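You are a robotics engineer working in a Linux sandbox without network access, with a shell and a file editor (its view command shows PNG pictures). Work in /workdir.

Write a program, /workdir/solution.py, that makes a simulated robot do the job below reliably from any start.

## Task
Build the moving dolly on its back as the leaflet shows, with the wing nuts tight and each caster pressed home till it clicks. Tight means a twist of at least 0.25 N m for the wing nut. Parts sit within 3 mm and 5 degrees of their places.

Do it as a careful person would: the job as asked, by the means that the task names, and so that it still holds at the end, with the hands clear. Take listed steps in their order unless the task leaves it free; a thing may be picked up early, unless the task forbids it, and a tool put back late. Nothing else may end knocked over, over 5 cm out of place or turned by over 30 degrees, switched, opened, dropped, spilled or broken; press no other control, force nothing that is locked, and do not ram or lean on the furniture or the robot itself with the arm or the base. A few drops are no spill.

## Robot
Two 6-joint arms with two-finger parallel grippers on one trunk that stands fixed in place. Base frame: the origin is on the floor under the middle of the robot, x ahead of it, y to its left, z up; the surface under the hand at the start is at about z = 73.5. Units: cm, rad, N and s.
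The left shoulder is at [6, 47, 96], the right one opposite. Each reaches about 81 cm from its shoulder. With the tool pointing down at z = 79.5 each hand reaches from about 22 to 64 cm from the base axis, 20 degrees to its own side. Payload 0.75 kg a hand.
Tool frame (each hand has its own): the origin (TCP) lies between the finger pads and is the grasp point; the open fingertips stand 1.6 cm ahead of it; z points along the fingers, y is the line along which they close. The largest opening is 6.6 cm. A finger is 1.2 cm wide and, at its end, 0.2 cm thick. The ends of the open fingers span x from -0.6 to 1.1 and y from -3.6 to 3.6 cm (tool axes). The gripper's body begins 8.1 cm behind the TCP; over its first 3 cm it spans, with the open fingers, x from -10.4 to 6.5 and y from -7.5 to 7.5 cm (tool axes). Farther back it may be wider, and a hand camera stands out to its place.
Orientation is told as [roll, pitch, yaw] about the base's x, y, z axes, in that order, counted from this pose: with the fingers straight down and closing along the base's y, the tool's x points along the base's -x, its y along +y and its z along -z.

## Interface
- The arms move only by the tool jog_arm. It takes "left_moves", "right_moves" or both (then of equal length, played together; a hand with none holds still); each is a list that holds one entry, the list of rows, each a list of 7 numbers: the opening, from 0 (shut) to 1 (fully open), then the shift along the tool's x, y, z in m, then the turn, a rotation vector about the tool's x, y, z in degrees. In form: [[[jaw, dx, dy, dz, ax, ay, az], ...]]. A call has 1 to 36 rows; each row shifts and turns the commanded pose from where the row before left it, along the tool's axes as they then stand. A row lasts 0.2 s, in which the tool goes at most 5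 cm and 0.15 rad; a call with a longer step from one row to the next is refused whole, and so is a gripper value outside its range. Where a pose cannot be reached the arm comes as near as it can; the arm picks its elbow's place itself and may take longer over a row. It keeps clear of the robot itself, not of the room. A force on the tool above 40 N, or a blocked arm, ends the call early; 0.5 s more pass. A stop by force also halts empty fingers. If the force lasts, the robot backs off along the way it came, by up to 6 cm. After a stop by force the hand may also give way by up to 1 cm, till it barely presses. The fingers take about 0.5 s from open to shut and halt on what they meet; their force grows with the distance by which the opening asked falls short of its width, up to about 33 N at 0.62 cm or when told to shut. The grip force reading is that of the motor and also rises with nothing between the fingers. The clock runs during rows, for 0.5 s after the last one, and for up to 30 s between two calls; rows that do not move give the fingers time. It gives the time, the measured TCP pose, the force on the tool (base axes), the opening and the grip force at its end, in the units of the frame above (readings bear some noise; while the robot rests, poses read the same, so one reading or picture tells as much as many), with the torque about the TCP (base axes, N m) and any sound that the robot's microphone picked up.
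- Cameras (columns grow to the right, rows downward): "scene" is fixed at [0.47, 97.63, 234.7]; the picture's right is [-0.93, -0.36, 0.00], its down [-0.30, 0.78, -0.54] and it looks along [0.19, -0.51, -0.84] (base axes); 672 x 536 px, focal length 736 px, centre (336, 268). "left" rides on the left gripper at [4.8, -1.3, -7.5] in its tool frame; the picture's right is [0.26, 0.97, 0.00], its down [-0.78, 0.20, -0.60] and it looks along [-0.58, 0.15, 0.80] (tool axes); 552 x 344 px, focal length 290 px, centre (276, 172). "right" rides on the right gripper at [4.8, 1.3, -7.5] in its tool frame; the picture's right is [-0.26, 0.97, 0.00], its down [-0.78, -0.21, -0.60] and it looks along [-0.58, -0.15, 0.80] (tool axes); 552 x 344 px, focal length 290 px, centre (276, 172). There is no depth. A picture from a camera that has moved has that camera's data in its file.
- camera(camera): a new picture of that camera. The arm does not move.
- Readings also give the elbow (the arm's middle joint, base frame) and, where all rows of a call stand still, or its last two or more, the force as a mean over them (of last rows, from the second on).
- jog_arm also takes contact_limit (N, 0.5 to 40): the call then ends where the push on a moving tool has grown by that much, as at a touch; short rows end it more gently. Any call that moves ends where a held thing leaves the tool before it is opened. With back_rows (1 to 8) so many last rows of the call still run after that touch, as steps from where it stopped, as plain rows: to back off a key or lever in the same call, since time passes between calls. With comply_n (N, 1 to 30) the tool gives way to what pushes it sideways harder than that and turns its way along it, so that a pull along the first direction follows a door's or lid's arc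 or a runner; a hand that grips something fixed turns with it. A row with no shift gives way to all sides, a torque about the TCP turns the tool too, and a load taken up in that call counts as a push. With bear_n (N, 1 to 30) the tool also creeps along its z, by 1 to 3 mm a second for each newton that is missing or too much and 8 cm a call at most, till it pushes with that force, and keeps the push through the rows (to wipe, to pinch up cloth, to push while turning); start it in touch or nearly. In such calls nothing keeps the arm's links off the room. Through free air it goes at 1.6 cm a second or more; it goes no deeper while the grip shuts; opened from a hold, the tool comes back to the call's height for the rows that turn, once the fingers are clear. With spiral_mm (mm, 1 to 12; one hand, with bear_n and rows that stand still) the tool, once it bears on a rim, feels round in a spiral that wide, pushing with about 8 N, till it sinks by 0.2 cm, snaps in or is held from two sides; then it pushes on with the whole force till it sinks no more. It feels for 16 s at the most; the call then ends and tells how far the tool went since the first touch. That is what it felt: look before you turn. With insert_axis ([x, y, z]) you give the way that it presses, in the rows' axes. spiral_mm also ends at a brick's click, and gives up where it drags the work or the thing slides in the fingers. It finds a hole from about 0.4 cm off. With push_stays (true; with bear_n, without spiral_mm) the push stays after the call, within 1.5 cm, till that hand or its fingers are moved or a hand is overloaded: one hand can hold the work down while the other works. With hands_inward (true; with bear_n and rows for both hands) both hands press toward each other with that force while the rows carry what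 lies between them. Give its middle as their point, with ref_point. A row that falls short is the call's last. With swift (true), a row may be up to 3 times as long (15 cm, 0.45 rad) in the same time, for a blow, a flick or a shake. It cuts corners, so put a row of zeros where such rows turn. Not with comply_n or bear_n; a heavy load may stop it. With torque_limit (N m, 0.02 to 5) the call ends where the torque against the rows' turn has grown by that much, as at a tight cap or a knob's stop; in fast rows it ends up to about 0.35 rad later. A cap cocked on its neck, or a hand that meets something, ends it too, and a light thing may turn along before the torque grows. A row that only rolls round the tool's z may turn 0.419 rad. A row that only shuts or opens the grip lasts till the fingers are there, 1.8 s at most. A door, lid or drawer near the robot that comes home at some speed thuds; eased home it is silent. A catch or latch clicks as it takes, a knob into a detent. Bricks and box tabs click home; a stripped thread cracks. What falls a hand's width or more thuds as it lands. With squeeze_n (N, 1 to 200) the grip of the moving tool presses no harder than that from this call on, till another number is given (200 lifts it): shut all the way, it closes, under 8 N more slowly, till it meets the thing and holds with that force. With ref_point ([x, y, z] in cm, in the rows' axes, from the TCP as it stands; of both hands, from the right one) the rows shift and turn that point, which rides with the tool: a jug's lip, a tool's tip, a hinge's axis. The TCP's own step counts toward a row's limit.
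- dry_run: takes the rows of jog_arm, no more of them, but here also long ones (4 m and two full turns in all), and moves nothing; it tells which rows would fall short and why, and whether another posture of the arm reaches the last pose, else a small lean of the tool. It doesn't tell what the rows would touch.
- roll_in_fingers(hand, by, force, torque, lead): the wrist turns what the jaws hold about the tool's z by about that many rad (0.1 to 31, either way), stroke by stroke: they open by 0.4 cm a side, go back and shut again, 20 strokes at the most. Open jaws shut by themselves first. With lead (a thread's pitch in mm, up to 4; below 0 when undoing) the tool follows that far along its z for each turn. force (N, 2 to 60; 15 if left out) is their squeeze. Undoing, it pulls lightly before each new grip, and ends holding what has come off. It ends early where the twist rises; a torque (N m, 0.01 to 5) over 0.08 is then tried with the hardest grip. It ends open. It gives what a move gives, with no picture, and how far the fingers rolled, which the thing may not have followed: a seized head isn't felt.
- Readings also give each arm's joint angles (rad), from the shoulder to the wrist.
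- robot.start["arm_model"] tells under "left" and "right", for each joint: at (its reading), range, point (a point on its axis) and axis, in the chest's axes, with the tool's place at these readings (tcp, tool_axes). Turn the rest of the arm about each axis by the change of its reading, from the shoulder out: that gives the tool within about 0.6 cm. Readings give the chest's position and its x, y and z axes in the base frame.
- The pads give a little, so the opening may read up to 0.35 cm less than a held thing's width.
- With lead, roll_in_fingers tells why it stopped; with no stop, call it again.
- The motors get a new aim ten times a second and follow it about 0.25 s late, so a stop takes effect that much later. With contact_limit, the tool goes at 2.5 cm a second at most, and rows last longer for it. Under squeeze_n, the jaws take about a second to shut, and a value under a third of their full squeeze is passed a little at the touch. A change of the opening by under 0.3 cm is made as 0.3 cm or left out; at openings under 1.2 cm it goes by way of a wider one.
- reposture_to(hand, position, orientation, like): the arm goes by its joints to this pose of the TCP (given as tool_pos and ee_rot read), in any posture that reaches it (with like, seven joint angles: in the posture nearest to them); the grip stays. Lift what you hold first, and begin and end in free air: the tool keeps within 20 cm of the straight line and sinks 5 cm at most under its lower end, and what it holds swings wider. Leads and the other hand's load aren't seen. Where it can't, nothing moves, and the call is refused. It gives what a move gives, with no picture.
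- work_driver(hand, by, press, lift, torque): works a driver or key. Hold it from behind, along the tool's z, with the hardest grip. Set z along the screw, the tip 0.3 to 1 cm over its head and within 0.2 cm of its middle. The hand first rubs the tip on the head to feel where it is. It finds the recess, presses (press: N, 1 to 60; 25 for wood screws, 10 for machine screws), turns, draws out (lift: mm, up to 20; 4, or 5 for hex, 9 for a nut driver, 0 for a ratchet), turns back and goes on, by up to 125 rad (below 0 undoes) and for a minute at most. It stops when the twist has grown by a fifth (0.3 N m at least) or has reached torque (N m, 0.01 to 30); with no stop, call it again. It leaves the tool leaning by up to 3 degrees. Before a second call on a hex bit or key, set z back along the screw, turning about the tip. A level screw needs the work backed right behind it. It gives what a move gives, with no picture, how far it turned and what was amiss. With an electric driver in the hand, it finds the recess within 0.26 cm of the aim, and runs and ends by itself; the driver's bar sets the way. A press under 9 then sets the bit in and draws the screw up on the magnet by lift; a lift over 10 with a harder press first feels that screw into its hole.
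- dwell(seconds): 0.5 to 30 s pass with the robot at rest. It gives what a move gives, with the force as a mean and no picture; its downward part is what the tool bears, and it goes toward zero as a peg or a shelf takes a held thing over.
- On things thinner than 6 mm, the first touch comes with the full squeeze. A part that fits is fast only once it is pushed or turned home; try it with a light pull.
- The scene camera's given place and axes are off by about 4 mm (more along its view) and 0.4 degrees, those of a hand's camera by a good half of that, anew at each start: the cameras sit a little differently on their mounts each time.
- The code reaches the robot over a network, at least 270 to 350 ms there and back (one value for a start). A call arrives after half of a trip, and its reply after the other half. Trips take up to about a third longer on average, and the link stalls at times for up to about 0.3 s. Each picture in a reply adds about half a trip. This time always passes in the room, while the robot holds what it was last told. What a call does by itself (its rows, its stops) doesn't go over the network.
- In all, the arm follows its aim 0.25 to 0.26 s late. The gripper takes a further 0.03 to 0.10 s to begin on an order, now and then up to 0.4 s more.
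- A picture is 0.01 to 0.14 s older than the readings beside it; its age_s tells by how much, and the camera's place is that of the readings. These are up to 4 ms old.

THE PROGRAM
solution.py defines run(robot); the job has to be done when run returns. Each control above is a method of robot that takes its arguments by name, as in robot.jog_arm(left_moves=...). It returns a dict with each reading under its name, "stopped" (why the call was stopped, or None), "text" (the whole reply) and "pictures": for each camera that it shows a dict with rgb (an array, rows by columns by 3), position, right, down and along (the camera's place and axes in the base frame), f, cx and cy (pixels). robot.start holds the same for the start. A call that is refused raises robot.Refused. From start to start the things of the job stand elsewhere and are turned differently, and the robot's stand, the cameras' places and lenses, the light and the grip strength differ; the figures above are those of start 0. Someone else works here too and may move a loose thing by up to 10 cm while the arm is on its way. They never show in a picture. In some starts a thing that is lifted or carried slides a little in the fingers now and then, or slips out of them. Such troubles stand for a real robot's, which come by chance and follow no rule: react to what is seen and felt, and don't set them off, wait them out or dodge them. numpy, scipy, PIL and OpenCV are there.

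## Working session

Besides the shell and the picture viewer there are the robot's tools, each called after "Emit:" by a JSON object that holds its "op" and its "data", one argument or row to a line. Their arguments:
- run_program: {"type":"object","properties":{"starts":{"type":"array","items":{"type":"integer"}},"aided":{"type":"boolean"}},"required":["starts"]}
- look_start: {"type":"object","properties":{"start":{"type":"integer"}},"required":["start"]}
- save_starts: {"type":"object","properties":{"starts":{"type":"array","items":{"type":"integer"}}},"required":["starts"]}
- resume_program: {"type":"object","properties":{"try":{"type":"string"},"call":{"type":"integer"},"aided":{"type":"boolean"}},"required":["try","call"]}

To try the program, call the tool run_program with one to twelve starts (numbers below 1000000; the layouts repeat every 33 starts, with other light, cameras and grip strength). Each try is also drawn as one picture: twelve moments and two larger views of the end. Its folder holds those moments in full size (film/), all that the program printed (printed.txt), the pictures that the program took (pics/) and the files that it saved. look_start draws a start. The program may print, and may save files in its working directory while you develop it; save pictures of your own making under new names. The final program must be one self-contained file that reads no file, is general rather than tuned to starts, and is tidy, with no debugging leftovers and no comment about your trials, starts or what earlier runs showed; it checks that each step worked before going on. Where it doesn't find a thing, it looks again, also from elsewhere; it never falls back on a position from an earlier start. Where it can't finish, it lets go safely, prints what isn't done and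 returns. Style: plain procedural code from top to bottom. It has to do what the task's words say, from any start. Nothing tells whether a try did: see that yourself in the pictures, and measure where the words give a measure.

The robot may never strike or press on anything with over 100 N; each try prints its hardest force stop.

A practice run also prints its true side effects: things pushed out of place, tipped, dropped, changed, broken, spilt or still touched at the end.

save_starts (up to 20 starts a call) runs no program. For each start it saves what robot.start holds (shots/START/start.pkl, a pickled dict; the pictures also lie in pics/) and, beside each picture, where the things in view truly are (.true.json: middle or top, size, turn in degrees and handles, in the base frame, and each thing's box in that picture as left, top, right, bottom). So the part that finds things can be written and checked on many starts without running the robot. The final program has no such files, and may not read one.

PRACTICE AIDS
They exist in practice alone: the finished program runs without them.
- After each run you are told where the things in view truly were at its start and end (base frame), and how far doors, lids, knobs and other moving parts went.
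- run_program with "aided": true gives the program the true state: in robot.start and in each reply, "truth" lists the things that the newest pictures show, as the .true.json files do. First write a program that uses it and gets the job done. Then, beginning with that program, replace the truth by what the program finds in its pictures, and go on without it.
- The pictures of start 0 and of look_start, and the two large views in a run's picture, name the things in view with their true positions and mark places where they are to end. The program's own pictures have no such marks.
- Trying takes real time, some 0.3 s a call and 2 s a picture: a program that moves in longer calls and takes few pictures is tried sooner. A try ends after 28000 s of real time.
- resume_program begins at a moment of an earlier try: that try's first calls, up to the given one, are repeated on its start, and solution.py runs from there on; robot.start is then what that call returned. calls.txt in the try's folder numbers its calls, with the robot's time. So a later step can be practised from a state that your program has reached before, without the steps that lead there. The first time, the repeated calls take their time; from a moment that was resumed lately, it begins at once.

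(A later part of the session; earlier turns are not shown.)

```bash
cd /workdir; cat src/p7_plans.py; cat src/p9_job.py
```

```text
# ---------------------------------------------------------------- choosing hands, grasps and places to hand over

PINCH = (0.3, 0, 1.14)
TO_PINCH = shift(*np.negative(PINCH))
STEPS = ('spine', 'rail', 'nut', 'ring', 'caster')
ROLLS = (0, 0.13, -0.13, 0.25, -0.25)
BACK_OFF = 4.5
SET_DOWN_COST = 5.0
ALIKE = dict(spine=HALF_TURNS, rail=HALF_TURNS, nut=HALF_TURNS, ring=ALL_ROUND, caster=np.eye(4)[None])
ALIKE_IN_SEAT = dict(ALIKE, nut=ALL_ROUND, caster=ALL_ROUND)
# How far over its seat a part is let go: the fingers that hold a rail have to stay over the spine.
LET_GO = dict(spine=0, rail=0.65, nut=0, ring=0, caster=0)


def depth_in(kind, points):
    return np.max([-(points @ s['planes'][:, :3].T + s['planes'][:, 3]).max(axis=-1) for s in SHAPES[kind]], axis=0)


def grasps_of(kind):
    """The ways to hold a part: the tool's pose on it, the width held, the opening to come with, and a cost."""
    tilts = np.radians([0, 10, -10, 20, -20, 32, -32, 44, -44])
    steep = np.radians([0, 20, -20, 42, -42, 52, -52, 70, -70, 86, -86, 106, -106, 126, -126])
    if kind == 'spine':
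        ways = [(shift(x, 0, z) @ ry(t), 3.0, 0.1 * x * x + z) for x in (0, 2, -2, 4, -4) for z in (0.1, 0.35) for t in tilts]
        ways += [(shift(0, 0.5) @ rx(-PI / 2) @ ry(t) @ flip, 1.6, 0) for t in tilts for flip in HALF_TURNS]
    elif kind == 'rail':
        ways = [(shift(0, y, z) @ rz(PI / 2) @ ry(t), 4.58, cost)
                for y, z, cost in ((0, 1.7, 0), (0, 2.45, 1.5), (3, 1.7, 2), (-3, 1.7, 2)) for t in tilts]
        ways += [(shift(0, y, 1.1 if y else 2.1) @ ry(PI) @ rz(PI / 2) @ ry(t), 4.58, abs(y) / 2) for y in (0, 3, -3) for t in tilts[:5]]
        ways += [(shift(1.1, y, 1.4 if y else 2.23) @ ry(PI / 2) @ rz(PI / 2) @ ry(t) @ flip, 2.8 if y else 1.14, abs(y) / 2)
                 for y in (0, 3, -3) for t in tilts[:5] for flip in HALF_TURNS]
    elif kind == 'nut':
        ways = [(rz(turn) @ shift(-0.25, 0, 0.98) @ ry(t), 1.64, 2 * abs(turn)) for turn in (0, 0.35, -0.35) for t in tilts]
        ways += [(shift(z=1.6) @ rz(PI / 2) @ ry(t), 4.22, 1.5) for t in tilts]
        ways += [(shift(z=1.35) @ rz(PI / 2) @ ry(t) @ shift(z=0.3), 4.22, 1.5) for t in steep[7:]]
    elif kind == 'ring':
        ways = [(shift(z=0.15) @ ry(t), 5.6, 0) for t in tilts] + [(ry(t), 5.6, 1) for t in steep[7:11]]
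    else:
        ways = [(shift(*WHEEL) @ ry(round_wheel) @ rx(t) @ rz(flip * PI / 2) @ shift(z=-0.35), 5.0, abs(round_wheel))
                for round_wheel in np.radians([0, 17, -17, 34, 50, -30]) for flip in (1, -1) for t in steep]
        ways += [(shift(*WHEEL) @ ry(t) @ shift(z=1.55) @ flip, 1.94, 2.5) for t in steep for flip in HALF_TURNS]
        ways += [(shift(z=z) @ rz(side * PI / 2 + turn) @ ry(PI / 2 + t) @ shift(z=-0.2) @ flip, width, cost)
                 for z, width, cost in ((0.45, 3.8, 3), (-1.2, 1.07, 4.5)) for side in (1, -1) for turn in (0, 0.35, -0.35, 0.65, -0.65)
                 for t in (0, 0.35, -0.35, 0.7) for flip in HALF_TURNS]
    grasps = [(T @ DOWN @ TO_PINCH, width, min(width + spare, FULL_OPEN), cost + extra)
              for T, width, cost in ways for spare, extra in ((1.4, 0), (0.75, 1.2))]
    grasps = [g for g in grasps if depth_in(kind, hand_points(g[0], g[2])).max() < -0.1 and
              depth_in(kind, hand_points(g[0], g[1] + 0.2)).max() < 0.03]
    return dict(zip(('T', 'width', 'opening', 'cost'), map(np.array, zip(*grasps))))


GRASPS = {kind: grasps_of(kind) for kind in STEPS}


def strain(q):
    """The cost of coming near the ends of the joints' ranges."""
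    margin = np.minimum(q - JOINT_LOW, JOINT_HIGH - q)
    return 2.5 * np.exp(-margin.clip(0) / [0.1, 0.08, 0.12, 0.2, 0.2, 0.15]).sum(axis=-1)


def pose_costs(room, hand, tools, openings, least=0.1):
    """What it costs to work at these tool poses; infinite where one is out of reach or has no room."""
    shape, tools = tools.shape[:-2], tools.reshape(-1, 4, 4)
    openings, costs = np.broadcast_to(openings, shape).ravel(), np.full(len(tools), np.inf)
    some = np.flatnonzero(tools[:, 2, 2] < -0.55)
    q, back, up = (joints_for(hand, T) for T in (tools[some], tools[some] @ shift(z=-BACK_OFF), shift(z=BACK_OFF) @ tools[some]))
    ok = in_range(q) & in_range(back) & in_range(up + [0, 0, 0.08, 0, 0, 0])
    some, q, back = some[ok], q[ok], back[ok]
    for part in np.array_split(np.arange(len(some)), len(some) // 2000 + 1):
        gap = hand_gap(room, hand, q[part], openings[some[part]])
        part, gap = part[gap > least], gap[gap > least]
        for k in (0.3, 0.65, 1):
            gap = np.minimum(gap, hand_gap(room, hand, q[part] + k * (back[part] - q[part]), openings[some[part]]))
        lean = PI - lean_of(tools[some[part]])
        costs[some[part]] = np.where(gap > least, 5 * np.exp((0.1 - gap) / 0.3) + strain(q[part]) + 2 * lean ** 2, np.inf)
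    return costs.reshape(shape)


def rolled(roll):
    """The hand leant to one finger's side; the part turns to suit the pads as they shut."""
    return inv(TO_PINCH) @ rx(roll) @ TO_PINCH


def grasp_costs(room, kind, poses, roll=0.0):
    """Costs by hand, pose and grasp."""
    grasps = GRASPS[kind]
    tools = poses[..., None, :, :] @ grasps['T'] @ rolled(roll)
    return np.array([pose_costs(room, hand, tools, grasps['opening']) for hand in SIDE]) + grasps['cost'] + 10 * abs(roll) + 50 * roll ** 2


def seat_at(kind, seat):
    """Where a seat is now. Rings and casters go by their rail, which has some play on the deck."""
    T = STATE['deck']['T'] @ seat
    if kind in ('ring', 'caster'):
        rail = min((t for t in assembly() if t['kind'] == 'rail'), key=lambda t: apart(t['T'], T))
        T = rail['T'] @ inv(rail['seat']) @ seat
    return T


def seat_costs(room, kind, seat):
    """Costs by hand and grasp. The pose counts more than at a pick, as the arm has to press there."""
    poses = shift(z=LET_GO[kind]) @ seat_at(kind, seat) @ ALIKE_IN_SEAT[kind]
    costs = 2.5 * grasp_costs(room, kind, poses).min(axis=1) - 1.5 * GRASPS[kind]['cost']
    if kind == 'nut':
        costs[:, lean_of(GRASPS[kind]['T'] @ DOWN) > 0.05] = np.inf
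    return costs


def spare_places(room, kind, rests=None, crowded=()):
    """Poses on the deck or the table where a part can lie free; given crowded things, well away from them and the deck."""
    deck, rests = STATE['deck']['T'], np.array(RESTS[kind][:2]) if rests is None else rests
    spots = [apply(deck, (x, y, 0)) for x in (-11, -7.5, -4, 0, 4, 7.5, 11) for y in (-8.4, -7, -5, 5, 7, 8.4)]
    spots = np.array(spots + [(x, y, 0) for x in np.arange(24, 58, 5.5) for y in np.arange(-56, 50, 6.0)])
    turns = rz(yaw_of(deck) + np.arange(12 if lean_of(rests[0]) > 0.1 else 1 if kind == 'ring' else 6) * PI / 6)
    for thing in crowded:
        spots = spots[(np.hypot(*(spots - thing['T'][:3, 3])[:, :2].T) > 11) & (abs(apply(inv(deck), spots)[:, :2]) > (27, 19)).any(axis=1)]
    spots[:, 2] = room['tops'][cells_of(spots)]
    spots = spots[(spots[:, 2] < TABLE_Z + 0.05) | (abs(spots[:, 2] - deck[2, 3] - DECK_TOP) < 0.2)]
    poses = (shift(*spots.T)[:, None, None] @ turns[:, None] @ rests).reshape(-1, 4, 4)
    top, points = np.repeat(spots[:, 2], len(turns) * len(rests))[:, None], apply(poses, CLOUDS[kind])
    under = np.linalg.norm(CLOUDS[kind][:, :2], axis=1) < 7.5
    steady = (abs(room['tops'][cells_of(points[:, under])] - top) < 0.12).all(axis=1) & (points[..., 1].min(axis=1) > -59)
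    points[..., 2] = top + 0.6
    gaps = gap_at(room, points).min(axis=1)
    poses, gaps = poses[steady & (gaps > 0.7)], gaps[steady & (gaps > 0.7)]
    some = np.argsort(abs(poses[:, 1, 3] + 8) + RANDOM.uniform(0, 45, len(poses)))[:360]
    return poses[some], 3 * np.exp((0.7 - gaps[some]) / 0.4)


def place_costs(room, kind, places):
    """Costs by hand, place and grasp."""
    return grasp_costs(room, kind, places[:, None] @ ALIKE[kind]).min(axis=2)


def by_places(room, kind, straight, rests=None):
    """Spare places, and for each hand, place and grasp the cost of setting a part down there and going on to its goal."""
    places, tightness = spare_places(room, kind, rests)
    at_place, onward = place_costs(room, kind, places), straight
    for _ in range(2):
        from_place = (at_place + onward[:, None]).min(axis=(0, 2), initial=np.inf)
        costs = at_place + (from_place + tightness + SET_DOWN_COST)[:, None]
        onward = np.minimum(straight, costs.min(axis=1, initial=np.inf))
    return places, costs


def pick_costs(things, whim, gone=()):
    """Costs by roll, thing, hand, like pose and grasp, with the gone things out of the way; whim varies them after a failure."""
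    kind, rooms = things[0]['kind'], [room_for(t, *gone) for t in things]
    costs = np.array([[grasp_costs(room, kind, t['T'] @ ALIKE[kind], roll) for t, room in zip(things, rooms)] for roll in ROLLS])
    return costs + whim * RANDOM.random(costs.shape)


def cheapest(things, picks, places, via, straight=np.inf):
    """The cheapest move, if there is one: a pick, then straight to the seat or to one of the places."""
    onward = via.min(axis=1, initial=np.inf)
    costs, kind = picks + np.minimum(straight, onward)[:, None], things[0]['kind']
    if np.isinf(costs.min()):
        return None
    r, t, h, alike, g = np.unravel_index(costs.argmin(), costs.shape)
    return dict(thing=things[t], hand=list(SIDE)[h], grasp=ALIKE[kind][alike] @ GRASPS[kind]['T'][g], roll=ROLLS[r],
                cost=costs.min(),  # DEV
                width=GRASPS[kind]['width'][g], opening=GRASPS[kind]['opening'][g],
                place=places[via[h, :, g].argmin()] if (onward < straight)[h, g] else None)


def best_move(things, seat, whim):
    """The cheapest way to begin bringing one of the things to the seat."""
    kind, room, picks = things[0]['kind'], room_for(*things) if len(things) == 1 else room_for(), pick_costs(things, whim)
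    straight = seat_costs(room, kind, seat)
    places, via = [], straight[:, None][:, :0]
    if (picks + straight[:, None]).min() > picks.min() + SET_DOWN_COST + 1.5:
        places, via = by_places(room, kind, straight)
    return cheapest(things, picks, places, via, straight)


def righting_move(things, whim):
    """A way to begin righting a fallen part: in the end it is let go so little tilted that it topples upright."""
    things = [t for t in things if t['kind'] in FALLEN and lean_of(t['T']) > 0.5][:1]
    if not things:
        return None
    kind, room = things[0]['kind'], room_for(*things)
    tilted, tightness = spare_places(room, kind, rolled_over(kind, 22, 32, 42))
    release = place_costs(room, kind, tilted) + (tightness + 6 * lean_of(tilted))[:, None]
    places, via = by_places(room, kind, release.min(axis=1, initial=np.inf), FALLEN[kind][:2])
    return cheapest(things, pick_costs(things, whim), np.vstack([tilted, places]), np.hstack([release, via]))


def gap_between(a, b):
    return cKDTree(apply(a['T'], CLOUDS[a['kind']])[:, :2]).query(apply(b['T'], CLOUDS[b['kind']])[:, :2])[0].min()


def clearing_move(things, whim):
    """A way to take a part that keeps the fingers from one of the things to a free place on the table."""
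    for thing in things:
        near = sorted((t for t in without(loose(), thing) if t['kind'] in STEPS), key=lambda t: gap_between(t, thing))
        near = [t for t in near if gap_between(t, thing) < 4]
        for other in near if pick_costs([thing], 0, near).min() < pick_costs([thing], 0).min() - 2 else []:
            room = room_for(other)
            places, tightness = spare_places(room, other['kind'], crowded=things)
            move = cheapest([other], pick_costs([other], whim), places, place_costs(room, other['kind'], places) + tightness[:, None])
            if move:
                return move
    return None


def seats_of(kind):
    """A kind's seats on the deck, the right end and the far side first."""
    top = DECK_TOP + RAIL_TOP
    corners = [(x, y) for x in (1, -1) for y in (1, -1)]
    return dict(spine=[shift(z=DECK_TOP + 0.8)], rail=[shift(x * STUD_X, 0, DECK_TOP) for x in (1, -1)],
                nut=[shift(x * STUD_X, y * STUD_Y, top) for x, y in corners],
                ring=[shift(x * STUD_X, y * BOSS_Y, top + 0.7) for x, y in corners],
                caster=[shift(x * STUD_X, y * BOSS_Y, DECK_TOP + BOSS_TOP + COLLAR) for x, y in corners])[kind]


# ---------------------------------------------------------------- the job

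NAMES = dict(spine='spine', rail='rails', nut='wing nuts', ring='bumper rings', caster='casters')


def hand_for(y):
    return 'left' if y > STATE['deck']['T'][1, 3] else 'right'


def search(kind):
    """Looks for a missing part, first round the spot where one was missed, then all over the table."""
    def found():
        return len(all_of(kind)) >= COUNT[kind]

    x, y = np.clip(STATE['missed'], (20, -58), (74, 58))
    for reach in (5, 14):
        if not found():
            survey(hand_for(y), patch(x - reach, x + reach, y - reach, y + reach), found)
    survey_table(found)


def put_in(hand, seat):
    """Takes the held part to its seat and makes it fast there. True once it is seen to sit."""
    thing = held_by(hand)
    kind, turned = thing['kind'], None
    STATE['clicked'] = False
    for _ in range(4):
        turned = line_up(hand, seat)
        if turned is not None and (start_nut if kind == 'nut' else lower_in)(hand, turned):
            break
        if not holds(hand):
            return False
        if turned is not None:
            trace('RETRY')  # DEV
            ease(hand)
            glide(hand, shift(z=ENTRY[kind] + 2 - off_seat(thing, turned)[2]) @ tool_of(hand), 0.7)
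        if not holds(hand):
            return False
    else:
        set_down(hand)
        return False
    trace_state('%s%d in' % (kind, len(assembly())))  # DEV
    if kind == 'nut':
        fast = screw_down(hand, thing, turned)
    else:
        fast = kind == 'caster' and press_till_click(hand)
        let_go(hand)
    if not inspect(hand, thing, turned, fast):
        return False
    if kind == 'nut' and not fast:
        STATE['doubts'].append('a wing nut is on its stud but did not get tight')
    if kind == 'caster' and not fast and not press_wheel(thing):
        STATE['doubts'].append('a caster was pressed hard but not heard to click')
    return True


def press_wheel(caster):
    """Presses on the wheel of a caster that hasn't clicked yet."""
    for _ in range(3):
        hand = None if STATE['clicked'] else set_fingertips(caster, np.add(WHEEL, (0, 0, 3.0)))
        if hand:
            stroke(hand, (0, 0, -0.5), 5)
            press_till_click(hand)
            glide(hand, tool_of(hand) @ shift(z=-BACK_OFF))
    return STATE['clicked']


def bring_studs_in_reach():
    """Draws an end of the deck a little closer where its hand could not stand upright over each stud."""
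    room, seats = room_of([], 3), seats_of('nut')
    for _ in range(3):
        costs = [seat_costs(room, 'nut', seat).min() for seat in seats]
        if max(costs) > 5 and apart(STATE['deck']['T'], STATE['deck at first']) < 2.6:
            draw_deck('right' if seats[np.argmax(costs)][0, 3] > 0 else 'left', 3.0)


def next_move(things, seat, mishaps):
    """The next move for the things, or for a neighbour that is in their way; None where no grasp will do."""
    whim = min(mishaps, 4)
    move = clearing_move(things, whim) if mishaps == 4 else None
    return move or best_move(things, seat, whim) or righting_move(things, whim) or clearing_move(things, whim)


def mount(kind, seat):
    """Gets a part into a seat, with a fresh look and a new plan after each mishap."""
    mishaps = 0
    for _ in range(24):
        if mishaps:  # DEV
            trace('MISHAPS', mishaps)  # DEV
        if mishaps > 10:
            break
        if len(all_of(kind)) < COUNT[kind]:
            search(kind)
        things = [t for t in loose(kind) if over_deck(t)] or loose(kind)
        if not things:
            mishaps += 3
        elif np.isinf(seat_costs(room_for(*things), kind, seat).min()):
            mishaps += 3
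            trace('SEAT out of reach')  # DEV
            x, y = seat_at(kind, seat)[:2, 3]
            survey(hand_for(y), patch(x - 6, x + 6, y - 6, y + 6))
            if kind != 'spine':
                bring_studs_in_reach()
        elif not (move := next_move(things, seat, mishaps)):
            mishaps += 1
            trace('STUCK', kind, things[0]['T'][:3, 3])  # DEV
            (free_spine if kind == 'spine' and things[0]['T'][0, 3] < 23 else free_part)(things[0])
        elif not take(move):
            mishaps += 1
        elif move['place'] is not None:
            set_down(move['hand'], move['place'])
        elif put_in(move['hand'], seat):
            return True
        else:
            mishaps += 1
    return False


def wake(robot):
    STATE.update(robot=robot, things=[], white={}, clicked=False, doubts=[], missed=(45, -35))
    STATE['robot'] = Counted(robot)  # DEV
    for hand in SIDE:
        STATE[hand] = dict(errors=np.zeros(15), opening=FULL_OPEN, parked=False)
    take_reading(robot.start)
    for hand in SIDE:
        arm, way = STATE[hand], felt_way(hand)
        arm.update(way=way, order=order_for(hand, arm['q'], way), mount=find_mount(hand, robot.start['pictures'][hand]))


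def get_ready():
    sights = []
    if not (find_deck() and calibrate('right', sights) and calibrate('left', sights)):
        return False
    STATE['deck at first'] = STATE['deck']['T']
    survey_table()
    survey_table(all_found)
    trace_state('surveyed')  # DEV
    return True


def build():
    """Mounts the parts in the leaflet's order. False where one of them can't be mounted."""
    for kind in STEPS:
        for seat in seats_of(kind):
            if any(t['kind'] == kind and apart(t['seat'], seat) < 1 for t in assembly()[1:]):  # DEV
                continue  # DEV
            if not mount(kind, seat):
                return False
            if kind == 'spine':
                bring_studs_in_reach()
            trace_state('done%d' % (len(assembly()) - 1))  # DEV
    return True


def clear_away():
    """Sets down whatever is still held and takes the hands up to their own sides."""
    for hand in SIDE:
        if held_by(hand):
            set_down(hand)
        park(hand)


def look_over():
    """A last look at each end of the dolly, from well clear of it."""
    for hand in SIDE:
        stand_back(hand, apply(STATE['deck']['T'], (-STUD_X * SIDE[hand], 0, 5)), 33)
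        if not refit_assembly(look(hand), 0.6, 25):
            STATE['doubts'].append('the %s end does not look as it should' % hand)


def report():
    seated = [t['kind'] for t in STATE['things'] if t['seat'] is not None]
    undone = ['%d of the %d %s not mounted' % (COUNT[k] - seated.count(k), COUNT[k], NAMES[k]) for k in STEPS if seated.count(k) < COUNT[k]]
    print('Not done: ' + '; '.join(undone + STATE['doubts']) if undone or STATE['doubts'] else 'The dolly is built.')


def run(robot):
    wake(robot)
    built = False
    try:
        built = get_ready() and build()
    except (robot.Refused, ValueError) as trouble:
        STATE['doubts'].append('the work broke off (%s)' % trouble)
        import traceback; trace(traceback.format_exc())  # DEV
    clear_away()
    if built:
        look_over()
    report()
```

```bash
cd /workdir; sed -n 1,290p src/p8_skills.py
```

```text
# ---------------------------------------------------------------- keeping track of the work

def swivels(kind, turns):
    """Turns of a part about its round axes, which leave much of its outline as it is."""
    turns = np.r_[turns, np.negative(turns)]
    return dict(nut=[*rz(turns)], caster=[*rz(turns), *(shift(*WHEEL) @ ry(turns) @ inv(shift(*WHEEL)))]).get(kind, [])


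def refit(thing, view, slack):
    """Fits a loose thing anew, from near where it was."""
    trial = fit_loose(view, thing, slack)
    if trial['match'] < 0.72:
        trial = max([trial] + [fit_loose(view, dict(thing, T=thing['T'] @ T), slack) for T in swivels(thing['kind'], (0.3, 0.6, 1.0))], key=merit)
    trace_view('refit', view, trial)  # DEV
    trace('moved', six_of(inv(thing['T']) @ trial['T']))  # DEV
    if matches(trial):
        thing['T'] = trial['T']
    return matches(trial)


def refit_grip(hand, view, slack=1.0):
    """Fits how the part lies in the fingers, with more slack where it seems to have slid or turned."""
    thing, trials = held_by(hand), []
    grip, turns = thing['grip'], (0.15, 0.3, 0.45, 0.6, 0.75) if thing['kind'] == 'nut' else (0.1, 0.25, 0.45)
    turned = [grip @ T for T in swivels(thing['kind'], turns)] + list(shift(*PINCH) @ ry(np.array([0.2, -0.2, 0.45, -0.45])) @ TO_PINCH @ grip)
    for scale, T in [(slack, grip)] + [(1, T) for T in turned] + [(2, grip), (4, grip)]:
        trial = dict(thing, T=view['tool'] @ T)
        spread = scale * np.array([0.2, 0.06 + 0.06 / scale, 0.15, 0.03, 0.08, 0.03])
        fit([view], [trial], others_than(thing), [([trial], view['tool'] @ shift(*PINCH), spread)], (int(24 * scale), 8, 4, 2.5))
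        trial['drawn'] = STATE.get('drawn')  # DEV
        trials.append(trial)
        if trials[0]['match'] > 0.82:
            break
    best = max(trials, key=lambda t: merit(t) + 0.03 * t['seen'] * (t is trials[0]))
    STATE['drawn'] = best['drawn']  # DEV
    trace_view('grip', view, best)  # DEV
    trace('slid', len(trials), six_of(TO_PINCH @ inv(view['tool']) @ best['T'] @ inv(thing['grip']) @ shift(*PINCH)).round(2).tolist())  # DEV
    if matches(best):
        thing.update(grip=inv(view['tool']) @ best['T'], T=best['T'])
    return matches(best)


def fit_assembly(view, deck, slack):
    """Copies of the deck and its wooden and rubber parts, fitted as one from the given pose of the deck."""
    trials = [dict(t, T=deck if t['seat'] is None else deck @ t['seat']) for t in assembly() if t['kind'] not in ('nut', 'caster')]
    pivot = shift(*view['tool'][:2, 3], TABLE_Z + 3)
    fit([view], trials, others_than(*trials), [(trials, pivot, [slack, slack, 0.1, 0.003, 0.003, slack / 25])], (int(40 * slack) + 6, 8, 4))
    return trials


def match_of(trials):
    """The share of the edges that are found; with hardly any in view, nothing speaks against the poses."""
    return (sum(t['seen'] * t['match'] for t in trials) + 8) / (sum(t['seen'] for t in trials) + 8)


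def refit_assembly(view, slack=0.3, least=0):
    """Fits the assembly as a whole, then each part within its play. False where the view doesn't bear it out."""
    level_assembly()
    tries = [fit_assembly(view, STATE['deck']['T'], slack)]
    if match_of(tries[0]) < 0.6:
        tries.append(fit_assembly(view, STATE['deck']['T'], 1.3))
    trials = max(tries, key=lambda trials: sum(map(merit, trials)))
    freedoms = [([t], t['T'], [PLAY_IN_SEAT[t['kind']]] * 2 + [0.02, 0.001, 0.001, PLAY_IN_SEAT[t['kind']] / 7]) for t in trials[1:]]
    fit([view], trials, others_than(*trials), freedoms + [(trials, trials[0]['T'], [0.1, 0.1, 0.05, 0.001, 0.001, 0.004])], (7, 4, 2.5))
    trace_view('assembly', view, *trials)  # DEV
    trace('deck moved', six_of(inv(STATE['deck']['T']) @ trials[0]['T']).round(3).tolist())  # DEV
    if match_of(trials) < 0.6 or sum(t['seen'] for t in trials) < least:
        return False
    move_assembly(trials[0]['T'])
    for thing in assembly():
        thing['T'] = next((t['T'] for t in trials if t['name'] is thing['name']), thing['T'])
    return True


def stand_back(hand, point, distance=18, elsewhere=False):
    """Raises the hand to where its camera has the point well in view, if asked from another side than now."""
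    arm, heading = STATE[hand], yaw_of(tool_of(hand) @ DOWN)
    poses = np.array([viewpoint(hand, point, distance + more, heading + turn, tilt) for more in (0, 4)
                      for turn in np.arange(-6, 7) * 0.4 for tilt in (0, 0.25, -0.25, 0.5, -0.5)])
    q = joints_for(hand, poses)
    cost = abs(q - arm['q']) @ [2, 2, 1, 1, 1, 0.6] + 100 * ~in_range(q) + 100 * (path_gaps(room_for(steep=1), hand, q, FULL_OPEN) < 2)
    cost += 50 * elsewhere * (apart(poses @ arm['mount'], tool_of(hand) @ arm['mount']) < 11)
    return travel(hand, poses[cost.argmin()], None if held_by(hand) else FULL_OPEN)


def find_assembly(hand):
    """Looks for the deck from higher up, where it is not where it was."""
    for distance in (24, 31):
        deck = STATE['deck']['T']
        stand_back(hand, apply(deck, (-5 * SIDE[hand], 0, 3)), distance)
        view = look(hand)
        if refit_assembly(view, 0.6, 25):
            return True
        places = RANDOM.uniform(-1, 1, (200, 3)) * [10, 10, 0.3]
        tries = [fit_assembly(view, deck @ shift(x, y) @ rz(turn), 1.5) for x, y, turn in places]
        move_assembly(max(tries, key=lambda trials: sum(map(merit, trials)))[0]['T'])
        if refit_assembly(view, 0.6, 25):
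            return True
        move_assembly(deck)
    return False


def holds(hand):
    """Whether the fingers still hold their part; if not, it has to be looked for."""
    thing, arm = held_by(hand), STATE[hand]
    if thing and not (arm['grasp'] > 1.5 and abs(arm['width'] - thing['width'] + 0.1) < 0.55):
        trace('LOST', thing['kind'])  # DEV
        forget(thing)
        work_jaws(hand, min(arm['width'] + 1, FULL_OPEN), squeeze_n=200)
        glide(hand, tool_of(hand) @ shift(z=-BACK_OFF))
    return held_by(hand) is not None


# ---------------------------------------------------------------- taking and setting down

SQUEEZE = dict(spine=200, rail=200, nut=200, ring=4, caster=200)
HANDY_SPOT = (36, 28)


def over_deck(thing):
    return (abs(apply(inv(STATE['deck']['T']), thing['T'][:3, 3]))[:2] < (20, 13.5)).all()


def resists_pull(hand):
    """Whether the held part stays down under a light pull."""
    ease(hand)
    low = tool_of(hand)[2, 3]
    stroke(hand, (0, 0, 0.2))
    for _ in range(8):
        trace('pull', round(tool_of(hand)[2, 3] - low, 2), felt_way(hand)[1:3])  # DEV
        if tool_of(hand)[2, 3] > low + 0.6 or felt_way(hand)[1:3].mean() < -1.4:
            break
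        shove(hand, np.array([0, 0, 0.2]), 0.1, touching=True)
    resists = tool_of(hand)[2, 3] <= low + 0.6
    ease(hand)
    return resists


def take(move):
    """Picks a thing up as planned. False where it lies otherwise than the plan had it, or doesn't come along."""
    thing, hand, opening = move['thing'], move['hand'], move['opening']
    grasp, planned = move['grasp'] @ rolled(move['roll']), thing['T']
    trace('PLAN', thing['kind'], thing['T'][:3, 3], hand, 'cost %.1f width %.1f roll %.2f lean %.0f own %.0f' % (move['cost'], move['width'], move['roll'], np.degrees(PI - lean_of(thing['T'] @ move['grasp'])), np.degrees(lean_of(thing['T']))), None if move['place'] is None else (move['place'][:3, 3], np.degrees(lean_of(move['place'])).round()))  # DEV
    take_turn(hand)
    if not travel(hand, planned @ grasp @ shift(z=-BACK_OFF), FULL_OPEN):
        return False
    view = look(hand)
    take_in(view)
    if not any(t is thing for t in STATE['things']) or not refit(thing, view, 0.5):
        forget(thing)
        return False
    if apart(thing['T'] @ grasp, planned @ grasp) > 2 or np.isinf(pose_costs(room_for(thing), hand, thing['T'] @ grasp, opening, -0.1)):
        trace('REPLAN')  # DEV
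        return False
    glide(hand, thing['T'] @ grasp @ shift(z=-2.6), opening=opening)
    if not refit(thing, look(hand), 0.2):
        forget(thing)
        return False
    nudge(hand, thing['T'] @ grasp @ shift(z=-1.3))
    settle(hand, thing['T'] @ grasp @ shift(z=-1.3), across=0.2, height=0.6, tries=2)
    nudge(hand, thing['T'] @ grasp)
    if not settle(hand, thing['T'] @ grasp, across=0.15, height=0.17, tries=3):
        glide(hand, tool_of(hand) @ shift(z=-BACK_OFF))
        return False
    work_jaws(hand, 0, squeeze_n=SQUEEZE[thing['kind']])
    grip = rolled(move['roll']) @ inv(tool_of(hand)) @ thing['T']
    thing.update(held=hand, width=move['width'], grip=shift(y=-(grip @ move['grasp'] @ inv(TO_PINCH))[1, 3]) @ grip)
    if not holds(hand):
        return False
    if over_deck(thing) and thing['T'][2, 3] > TABLE_Z + DECK_TOP + 2.4 and resists_pull(hand):
        let_go(hand)
        forget(thing)
        find_assembly(hand)
        return False
    glide(hand, shift(z=BACK_OFF) @ tool_of(hand))
    if holds(hand) and not refit_grip(hand, look(hand)):
        glide(hand, shift(z=0.2 - BACK_OFF) @ tool_of(hand))
        let_go(hand)
        forget(thing)
    return holds(hand)


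def let_go(hand):
    thing = held_by(hand)
    thing['held'] = None
    work_jaws(hand, min(thing['width'] + 1.0, FULL_OPEN), squeeze_n=200)
    glide(hand, tool_of(hand) @ shift(z=-BACK_OFF))


def set_down(hand, place=None):
    """Lays the held part down at the given place or, where the grip doesn't allow that, at another."""
    thing, room = held_by(hand), room_for()
    places, costs = spare_places(room, thing['kind'])
    if place is not None:
        places, costs = np.vstack([[place], places]), np.r_[-20, costs]
    places = places[:, None] @ ALIKE[thing['kind']]
    costs = costs[:, None] + pose_costs(room, hand, places @ inv(thing['grip']), min(thing['width'] + 0.8, FULL_OPEN), -0.1)
    if np.isinf(costs.min(initial=np.inf)):
        return lower_here(hand)
    place = places.reshape(-1, 4, 4)[costs.argmin()]
    travel(hand, shift(z=3) @ place @ inv(thing['grip']))
    if not holds(hand):
        return
    refit_grip(hand, look(hand))
    T = place @ inv(thing['grip'])
    glide(hand, shift(z=1) @ T)
    for height in (0.1, 0):
        if tool_of(hand)[2, 3] > T[2, 3] + 0.25 and pressing(hand) < 5:
            nudge(hand, shift(z=height) @ T)
    if holds(hand):
        thing['T'] = shift(*thing['T'][:2, 3] - place[:2, 3]) @ place
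        let_go(hand)
        if not refit(thing, look(hand), 0.4):
            forget(thing)


def lower_here(hand):
    """Lets the held part down onto whatever is under it, in whatever attitude it has."""
    thing = held_by(hand)
    points = apply(thing['T'], CLOUDS[thing['kind']])
    glide(hand, shift(z=0.1 - (points[:, 2] - room_for()['tops'][cells_of(points)]).min()) @ tool_of(hand), 0.5)
    let_go(hand)
    forget(thing)


TIP_LEANS = (ALL_ROUND[:, None] @ ry(np.radians([0, 12, -12, 24, -24, 36, -36])) @ DOWN @ shift(-0.3, 0, -1.59)).reshape(-1, 4, 4)


def is_fixed(thing):
    return thing['seat'] is not None or thing is STATE['deck']


def fingertip_costs(thing, points, ways, hands=tuple(SIDE)):
    """Costs by hand, point and lean of having shut fingertips at points by a thing, and of going on from there."""
    tools = shift(*apply(thing['T'], points).T)[:, None] @ TIP_LEANS
    before, after = room_for(), room_for(*assembly() if is_fixed(thing) else [thing])
    return np.array([pose_costs(before, hand, tools, 0) + pose_costs(after, hand, shift(*np.transpose(ways))[:, None] @ tools, 0) for hand in hands])


def set_fingertips(thing, point, by=(0, 0, 0), hands=tuple(SIDE)):
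    """Brings shut fingertips to a point by a thing, leaning so that they can go on by so much. Returns the hand."""
    costs = fingertip_costs(thing, [point], [by], hands)[:, 0]
    h, k = np.unravel_index(costs.argmin(), costs.shape)
    hand = hands[h]
    trace('tips', hand, costs.min(), np.degrees(PI - lean_of(TIP_LEANS[k])))  # DEV
    if np.isinf(costs.min()):
        return None
    take_turn(hand)
    travel(hand, shift(*apply(thing['T'], point)) @ TIP_LEANS[k] @ shift(z=-BACK_OFF), FULL_OPEN)
    if not (refit_assembly(look(hand), 0.5) if is_fixed(thing) else refit(thing, look(hand), 0.5)):
        return None
    T = shift(*apply(thing['T'], point)) @ TIP_LEANS[k]
    work_jaws(hand, 0)
    glide(hand, T @ shift(z=-1.2))
    nudge(hand, T)
    settle(hand, T, across=0.2, tries=2)
    return hand


def slide(thing, point, by, force=0, hands=tuple(SIDE)):
    """Slides a thing by so much along the table, with fingertips beside it or, given a force, on its top."""
    hand = set_fingertips(thing, point, by, hands)
    if hand:
        if force:
            stroke(hand, (0, 0, -0.5), force)
        haul(hand, by, force)
        ease(hand)
        glide(hand, tool_of(hand) @ shift(z=-BACK_OFF))
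        work_jaws(hand, FULL_OPEN)
    return hand


def push_deck(distance):
    """Pushes the deck away by its near edge."""
    deck = STATE['deck']
    hand = slide(deck, (0, -13.7, 0.8), deck['T'][:3, 1] * (distance + 0.9))
    if hand:
        move_assembly(deck['T'] @ shift(y=distance))
        find_assembly(hand)


def draw_deck(hand, distance):
    """Draws the deck's end on this hand's side closer, by the seated spine."""
    deck, end = STATE['deck'], -SIDE[hand]
    if slide(deck, (12 * end, 2.7, DECK_TOP + 0.6), -deck['T'][:3, 1] * (distance + 0.9), hands=[hand]):
        move_assembly(deck['T'] @ shift(-11 * end) @ rz(-end * distance / 23) @ shift(11 * end))
        find_assembly(hand)
```

```bash
cd /workdir; sed -n 291,600p src/p8_skills.py; cat src/dev.py; cat sum.sh
```

```text
def drag(thing, point, by, force):
    """Slides a loose part, then looks where it has got to."""
    hand = slide(thing, point, by, force)
    if hand:
        thing['T'] = shift(*by * 0.9) @ thing['T']
        stand_back(hand, thing['T'][:3, 3], 24)
    if not (hand and refit(thing, look(hand), 1.5)):
        forget(thing)


def free_spine(spine):
    """Draws the spine out from under the robot's platform, after making room for that where the deck is in the way."""
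    def gap():
        return -apply(inv(STATE['deck']['T']), spine['T'][:3, 3])[1] - 14

    wanted = np.clip(23.5 - spine['T'][0, 3], 1.5, 6)
    if gap() < wanted + 1.5 and apart(STATE['deck']['T'], STATE['deck at first']) < 1:
        push_deck(min(wanted + 2 - gap(), 3.3))
    drag(spine, (0, 0.5 * np.sign(spine['T'][0, 1]), 1.3), np.array([np.clip(gap() - 2, 1, wanted), 0, 0]), 9)


def free_part(thing):
    """Slides a part to where fingers can take it: pushed from behind, or else dragged by its top, a ring by its hole."""
    kind, room = thing['kind'], room_for(thing)
    ways = np.vstack([ALL_ROUND[:, :3, 0] * far for far in (2, 4, 6)])
    costs = grasp_costs(room, kind, (shift(*ways.T) @ thing['T'])[:, None] @ ALIKE[kind]).min(axis=(0, 2, 3))
    if np.isinf(costs.min()):
        costs = 3 * np.linalg.norm(abs(thing['T'][:3, 3] + ways)[:, :2] - HANDY_SPOT, axis=1)
    costs += [np.inf if max(sunk(shift(*way * k) @ thing['T'], kind, room['tops']).max() for k in (0.5, 1)) > 0.6 else np.linalg.norm(way) for way in ways]
    heart, points = apply(thing['T'], HEART.get(kind, (0, 0, 0))), apply(thing['T'], CLOUDS[kind])
    behind = heart + unit(ways) * (((points - heart) @ unit(ways).T).min(axis=0) - 0.7)[:, None]
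    behind[:, 2] = points[:, 2].min() + 0.45
    behind, pushes = apply(inv(thing['T']), behind), ways + 0.7 * unit(ways)
    push_costs = costs + fingertip_costs(thing, behind, pushes).min(axis=(0, 2)) + RANDOM.uniform(0, 3, len(ways))
    trace('free', kind, costs.min(), push_costs.min(), ways[costs.argmin()], ways[push_costs.argmin()])  # DEV
    if np.isinf(costs.min()):
        forget(thing)
    elif np.isfinite(push_costs.min()) and kind != 'ring':
        drag(thing, behind[push_costs.argmin()], pushes[push_costs.argmin()], 0)
    else:
        top = np.r_[heart[:2], room_for()['tops'][cells_of(heart)] + 0.5]
        drag(thing, apply(inv(thing['T']), top), ways[costs.argmin()], 0 if kind == 'ring' else 6)


# ---------------------------------------------------------------- seating parts

# How far over its seat a part first meets what it goes on, and the point of it that has to line up.
ENTRY = dict(spine=PEG_TOP - DECK_TOP, rail=STUD_TOP - DECK_TOP, nut=STUD_TOP - DECK_TOP - RAIL_TOP, ring=BOSS_TOP - RAIL_TOP,
             caster=STEM - COLLAR)
MATING = dict(spine=(0, 0, -0.8), rail=(0, 0, 0), nut=(0, 0, 0), ring=(0, 0, -0.7), caster=(0, 0, -STEM))
# How low a part has to be brought before it is let go.
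LOW_ENOUGH = dict(spine=0.3, rail=0.9, ring=0.3, caster=0.85)
# A part that seems no farther than this from its place is on its pins; one that isn't lies much farther off.
NEAR_ENOUGH = dict(spine=0.65, rail=0.6, nut=0.8, ring=0.8, caster=0.8)
PLAY_IN_SEAT = dict(spine=0.04, rail=0.1, ring=0.1)


def off_seat(thing, seat):
    return six_of(inv(seat_at(thing['kind'], seat)) @ thing['T'])


def astray(thing, seat):
    """How far the farthest point of a part is beside or above its place; a round part may be turned as it likes."""
    off, points = inv(seat_at(thing['kind'], seat)) @ thing['T'], CLOUDS[thing['kind']]
    if ALIKE_IN_SEAT[thing['kind']] is ALL_ROUND:
        off = off @ rz(-yaw_of(off))
    return np.linalg.norm(np.maximum(apply(off, points) - points, [-np.inf, -np.inf, 0]), axis=1).max()


def over_seat(thing, seat, height):
    """The tool's pose that has the held part so high over its seat, and the point of the tool that has to be there."""
    return shift(z=height) @ seat_at(thing['kind'], seat) @ inv(thing['grip']), apply(thing['grip'], MATING[thing['kind']])


def line_up(hand, seat):
    """Brings the held part just over its seat. Returns the seat, turned as the part is to sit in it, or None."""
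    thing = held_by(hand)
    kind = thing['kind']
    seats = seat @ ALIKE_IN_SEAT[kind]
    tools = shift(z=LET_GO[kind]) @ seat_at(kind, seat) @ ALIKE_IN_SEAT[kind] @ inv(thing['grip'])
    costs = pose_costs(room_for(), hand, tools, min(thing['width'] + 0.8, FULL_OPEN), -0.2)
    if kind == 'nut':
        costs += 3 * abs(joints_for(hand, tools)[:, 5] - 2.3 * SIDE[hand])
    trace('seat cost', costs.min().round(1))  # DEV
    seat = seats[costs.argmin()]
    if np.isinf(costs.min()) or not travel(hand, over_seat(thing, seat, ENTRY[kind] + 3)[0]):
        return None
    for height, slack in ((1.5, 0.5), (0.7, 0.15), (0.7, 0.1)):
        if not holds(hand):
            return None
        view = look(hand)
        if not refit_grip(hand, view, slack * 2):
            return None
        if not refit_assembly(view, slack):
            find_assembly(hand)
            return None
        T, point = over_seat(thing, seat, ENTRY[kind] + height)
        if height < 1 and np.linalg.norm(six_of(inv(T) @ tool_of(hand))[3:] * [1, 1, 1.5]) < 0.02:
            nudge(hand, T, point)
            break
        glide(hand, T, 0.7)
    for height in (0.4, 0.3, 0.22, 0.15):
        off = apply(tool_of(hand), point) - apply(over_seat(thing, seat, ENTRY[kind])[0], point)
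        if np.hypot(*off[:2]) > 0.07 or off[2] > 0.5:
            nudge(hand, over_seat(thing, seat, ENTRY[kind] + height)[0], point)
    return seat if holds(hand) else None


def feel_round(hand):
    down = tool_of(hand)[:3, :3].T @ [0, 0, -1]
    send(hand, np.zeros((3, 6)), bear_n=6, spiral_mm=5, insert_axis=down.tolist())


def wiggle(hand):
    """Circles and twists the held part a little, to free it where it binds."""
    order, angles = STATE[hand]['order'], np.arange(17) * PI / 4
    size = np.sin(np.linspace(0, PI, 17)) ** 0.5
    poses = shift(0.2 * size * np.cos(angles), 0.2 * size * np.sin(angles)) @ level_at(order) @ rz(0.035 * size * np.sin(1.5 * angles))
    poses = poses @ inv(level_at(order)) @ order
    send(hand, six_of(inv(poses[:-1]) @ poses[1:]), touching=True)


def lower_in(hand, seat):
    """Lowers the held part onto its pins, feeling for them where it rests on their ends, and looks whether it is down."""
    thing = held_by(hand)
    entry, low = ENTRY[thing['kind']], LOW_ENOUGH[thing['kind']]
    nudge(hand, *over_seat(thing, seat, entry - 0.4), 0.2, touching=True)
    remedies = [feel_round, wiggle]
    for _ in range(12):
        height = off_seat(thing, seat)[2]
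        trace('lower', off_seat(thing, seat).round(3).tolist(), round(pressing(hand), 1))  # DEV
        if not holds(hand):
            return False
        if height < low or np.hypot(*off_seat(thing, seat)[:2]) > 0.75:
            break
        if pressing(hand) < 4:
            shove(hand, np.array([0, 0, -min(height - LET_GO[thing['kind']], 0.35 if height > entry - 0.5 else 0.9)]), 0.3, touching=True)
        elif remedies:
            remedies.pop(0 if height > entry - 0.45 else -1)(hand)
        else:
            break
    view = look(hand)
    refit_grip(hand, view)
    refit_assembly(view, 0.3)
    trace('down', off_seat(thing, seat).round(3).tolist(), round(astray(thing, seat), 2))  # DEV
    return astray(thing, seat) < low + 0.5


def press_till_click(hand):
    for force in range(11, 52, 5):
        if STATE['clicked'] or pressing(hand) > 27 or not stroke(hand, (0, 0, 0), force):
            break
    ease(hand)
    return STATE['clicked']


def sight_part(hand, thing, seat, released):
    """The better of two fits of a part that was let go: in its seat, or as it was released over that."""
    kind, view = thing['kind'], look(hand)
    if not refit_assembly(view, 0.3) and find_assembly(hand):
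        view = look(hand)
    home = seat_at(kind, seat)
    trials = [fit_loose(view, dict(thing, T=home), 0.1, 0.2 if kind in ('nut', 'caster') else 0.01, 0.01),
              fit_loose(view, dict(thing, T=home @ released), 0.4, 0.1, 0.08)]
    for t in trials:  # DEV
        trace('inspect', off_seat(t, seat).round(3).tolist(), '%.2f/%.0f astray %.2f' % (t['match'], t['seen'], astray(t, seat)))  # DEV
    trace_view('inspect', view, trials[-1])  # DEV
    return max(trials, key=lambda t: t['match'] + 0.05 * (t is trials[0]))


def inspect(hand, thing, seat, fast):
    """Counts a part to the assembly if it was felt to be fast or is seen in its place, from up to three sides."""
    kind = thing['kind']
    if ALIKE_IN_SEAT[kind] is ALL_ROUND:
        seat = seat @ rz(yaw_of(inv(seat_at(kind, seat)) @ thing['T']))
    released, thing['T'] = inv(seat_at(kind, seat)) @ thing['T'], seat_at(kind, seat)
    for attempt in range(3):
        stand_back(hand, thing['T'][:3, 3], 18 + 2 * attempt, attempt > 0)
        seen = sight_part(hand, thing, seat, released)
        sits = matches(seen) and astray(seen, seat) < NEAR_ENOUGH[kind]
        if sits or fast:
            thing.update(seat=seat, T=seen['T'] if sits else seat_at(kind, seat))
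            return True
    thing['T'] = seen['T']
    if not matches(seen):
        forget(thing)
    return False


# ---------------------------------------------------------------- screwing a wing nut down

PITCH, TIGHT = 0.125, 0.45
# The openings that clear and that catch the wings, the angle at which the fingers meet these, and the run-up.
WIDE, NARROW, CATCH, RUN_UP = 5.8, 2.7, 1.0, 0.75


def wrist_roll(hand):
    return -SIDE[hand] * STATE[hand]['q'][5]


def start_nut(hand, seat):
    """Sets the held nut on its stud and gives it the first turn. True where it has caught the thread."""
    nut = held_by(hand)
    nudge(hand, *over_seat(nut, seat, ENTRY['nut'] - 0.15), 0.15, touching=True)
    for _ in range(4):
        trace('lower', off_seat(nut, seat).round(3).tolist(), round(pressing(hand), 1))  # DEV
        if pressing(hand) > 2.5:
            break
        shove(hand, np.array([0, 0, -0.2]), 0.1, touching=True)
    if np.hypot(*off_seat(nut, seat)[:2]) > 0.22 or pressing(hand) > 18:
        return False
    roll(hand, min(PI + 0.6, 2.9 - wrist_roll(hand)), 0.25, touching=True)
    trace('started', off_seat(nut, seat).round(3).tolist(), round(pressing(hand), 1))  # DEV
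    return resists_pull(hand) and holds(hand)


def sight_nut(hand, nut, seat):
    """Finds how the wings stand. False where the stud is in plain view with no nut on it."""
    view = look(hand)
    refit_assembly(view, 0.3)
    nut['T'] = shift(z=off_seat(nut, seat)[2].clip(0, ENTRY['nut'])) @ level_at(seat_at('nut', seat)) @ rz(yaw_of(nut['T']))
    best = max((fit_loose(view, dict(nut, T=nut['T'] @ rz(turn)), 0.08, 0.15, 0.02) for turn in np.arange(-4, 4) * PI / 8), key=merit)
    trace_view('nut', view, best)  # DEV
    trace('nut', six_of(inv(nut['T']) @ best['T']).round(3).tolist(), 'height %.2f' % off_seat(best, seat)[2])  # DEV
    if matches(best):
        nut['T'] = level_at(nut['T']) @ rz(yaw_of(best['T']))
    return best['match'] > 0.3 or best['seen'] < 20


def centre_on(hand, seat):
    """Sets the open fingers upright round the stud, at the height of the wings."""
    T = shift(z=2.94) @ level_at(seat_at('nut', seat)) @ rz(yaw_of(tool_of(hand) @ DOWN)) @ DOWN
    if lean_of(tool_of(hand) @ DOWN) > 0.05:
        glide(hand, T, 0.5)
    if apart(tool_of(hand), T) > 0.22:
        settle(hand, T, across=0.15, height=0.2, tries=2)
        ease(hand)


def tighten(hand):
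    """Turns on in small steps while the twist rises."""
    for _ in range(9):
        if abs(STATE[hand]['torque'][2]) > TIGHT or wrist_roll(hand) > 3.0:
            break
        roll(hand, 0.035, touching=True)
    return abs(STATE[hand]['torque'][2]) > TIGHT


def screw_down(hand, nut, seat):
    """Pushes the wings round with the parted fingers, half a turn a stroke, till the nut is tight."""
    height, tight, nut['held'] = ENTRY['nut'] - PITCH / 2, False, None
    work_jaws(hand, WIDE)
    for count in range(30):
        if count % 3 == 0 and not sight_nut(hand, nut, seat):
            break
        centre_on(hand, seat)
        wings = yaw_of(inv(tool_of(hand)) @ nut['T'])
        roll(hand, (wrist_roll(hand) + wings + CATCH - RUN_UP + 2.9) % PI - 2.9 - wrist_roll(hand), opening=WIDE)
        begun = wrist_roll(hand)
        reply = roll(hand, min(PI + RUN_UP, 2.7 - begun), 0.4 if height > 0.24 else 0.085, opening=NARROW, torque_limit=0.15, touching=True)
        tight = bool(reply['stopped']) and tighten(hand)
        height -= (wrist_roll(hand) - begun - RUN_UP) / (2 * PI) * PITCH
        nut['T'] = shift(z=max(height, 0)) @ level_at(seat_at('nut', seat)) @ rz(yaw_of(tool_of(hand) @ rz(-CATCH)))
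        trace('stroke', count, 'height %.2f' % height, tight)  # DEV
        roll(hand, -0.3, 0.15, touching=True)
        work_jaws(hand, WIDE)
        if tight:
            break
    glide(hand, shift(z=BACK_OFF) @ tool_of(hand))
    return tight


import pickle, os, time
LOG = dict(lines=[], views=[], n=0)
np.set_printoptions(precision=2, suppress=True, linewidth=200)


def trace(*words):
    LOG['lines'].append(' '.join(str(w) for w in words))
    if LOG.get('echo'):
        print(LOG['lines'][-1])


def trace_reply(hand, reply, q, felt):
    arm = STATE[hand]
    off = tool_of(hand)[:3, 3] - tool_at(hand, q)[:3, 3]
    extra = [l.split('; the commanded')[0][:110] for l in reply['text'].split('\n') if not l.startswith(('time', 'stops so far', 'left_', 'right_', 'chest', 'left joints', 'right joints'))]
    LOG.setdefault('raw', []).append(dict(hand=hand, expected=q, q=arm['q'], F=arm['force'], M=arm['torque'], way=arm['way'], felt=felt, held=(held_by(hand) or {}).get('kind'), t=reply['time'], stopped=reply['stopped']))
    f = lambda v, n=2: '[' + ' '.join('%.*f' % (n, x) for x in v) + ']'
    trace('  ', hand[0] + '%.0f' % reply['time'], f(tool_of(hand)[:3, 3]), 'off' + f(off), 'w%.2f/%.0f' % (arm['width'], arm['grasp']), 'F' + f(arm['force'], 0), 'Mz%.2f' % arm['torque'][2], f(felt[1:3], 1), ' | '.join(extra))


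def trace_view(tag, view, *things):
    LOG['n'] += 1
    im = cv2.resize(view['rgb'], None, fx=1.5, fy=1.5, interpolation=cv2.INTER_CUBIC)
    d = STATE.pop('drawn', None)
    if d:
        for p, g in zip(d['pixels'], d['good']):
            cv2.circle(im, tuple(np.round(((p + .5) * 1.5 - .5) * 16).astype(int)), 14, (0, 255, 0) if g else (255, 0, 255), -1, cv2.LINE_AA, 4)
    words = ' '.join('%s %.2f/%.0f' % (t['kind'], t.get('match', 0), t.get('seen', 0)) for t in things)
    cv2.putText(im, '%d %s' % (LOG['n'], tag), (4, 18), 0, 0.6, (255, 255, 0), 2)
    trace('view', LOG['n'], tag, words)
    if not LOG.get('nosave'):
        cv2.imwrite('f%03d.jpg' % LOG['n'], im[..., ::-1], [cv2.IMWRITE_JPEG_QUALITY, 88])
        LOG['views'].append(dict(n=LOG['n'], tag=tag, view={k: v for k, v in view.items() if k not in ('rgb', 'image')},
                                 png=cv2.imencode('.png', view['rgb'])[1], things=[dict(t) for t in STATE['things']], used=[dict(t) for t in things]))


def trace_look(tag, view):
    STATE.pop('drawn', None)
    trace_view(tag, view)


def trace_save():
    trace('TIME cpu %.0f jog %.0f camera %.0f' % (time.process_time(), LOG.get('jog_arm', 0), LOG.get('camera', 0)))
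    open('trace.txt', 'w').write('\n'.join(LOG['lines']) + '\n')
    pickle.dump(dict(views=LOG['views'], states=LOG.get('states'), raw=LOG.get('raw')), open('trace.pkl', 'wb'))


def trace_state(tag):
    LOG.setdefault('states', {})[tag] = pickle.dumps({k: v for k, v in STATE.items() if k not in ('robot', 'drawn')})
    trace('STATE', tag, 'call', LOG.get('calls'))
    if tag == LOG.get('stop'):
        raise StopIteration


class Counted:
    def __init__(self, robot):
        self.robot = robot

    def __getattr__(self, name):
        item = getattr(self.robot, name)
        if name in ('start', 'Refused'):
            return item

        def call(**kw):
            t0 = time.time()
            reply = item(**kw)
            LOG[name] = LOG.get(name, 0) + time.time() - t0
            LOG['calls'] = LOG.get('calls', 0) + 1
            return reply
        return call


def resume(robot, run, tag):
    STATE.update(pickle.loads(pickle.load(open('/workdir/runs/%s/trace.pkl' % run, 'rb'))['states'][tag]), robot=Counted(robot))
    take_reading(robot.start)
    STATE.setdefault('deck at first', STATE['deck']['T'])
    trace('BASE', robot.start['time'])
    for hand in SIDE:
        STATE[hand].update(way=felt_way(hand), order=order_for(hand, STATE[hand]['q'], felt_way(hand)))


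KIND_OF = {'dolly deck': 'deck', 'dolly spine': 'spine', 'dolly rail': 'rail', 'wing nut': 'nut', 'bumper ring': 'ring', 'stem caster': 'caster', 'caster stand': 'stand'}


def truth_things(truth):
    out = []
    for t in truth:
        kind = KIND_OF[t['name']]
        yaw = np.radians(t['yaw'])
        T = flat_at(*t['centre'][:2], yaw) @ shift(z={'spine': 0.8, 'ring': 0.7}.get(kind, 0))
        if kind == 'caster':
            T = shift(*t['centre']) @ rz(yaw) @ rx(np.radians(t['tilt'])) @ shift(-1.05, 0, -1.7)
        if not any(o['kind'] == kind and apart(o['T'], T) < 1 for o in out):
            out.append(new_thing(kind, T))
    return out
#!/bin/bash
# short story of a run
grep -E "^(PLAN|REPLAN|MISHAPS|LOST|FORGET|RETRY|STATE done|STUCK|SEAT|tips|TIME|seat cost inf)|force on the tool passed|left the tool|blocked|out of reach|heard: [^s]" runs/$1/trace.txt | sed 's/ off\[[^]]*\]//; s/stopped in row [0-9]* ([a-z]* hand)://; s/(the readings.*//; s/ roll 0.00//; s/ None$//; s/^STATE //; s/  */ /g' | cut -c1-125 | awk '{ if ($0!=p) print; p=$0 }'
```

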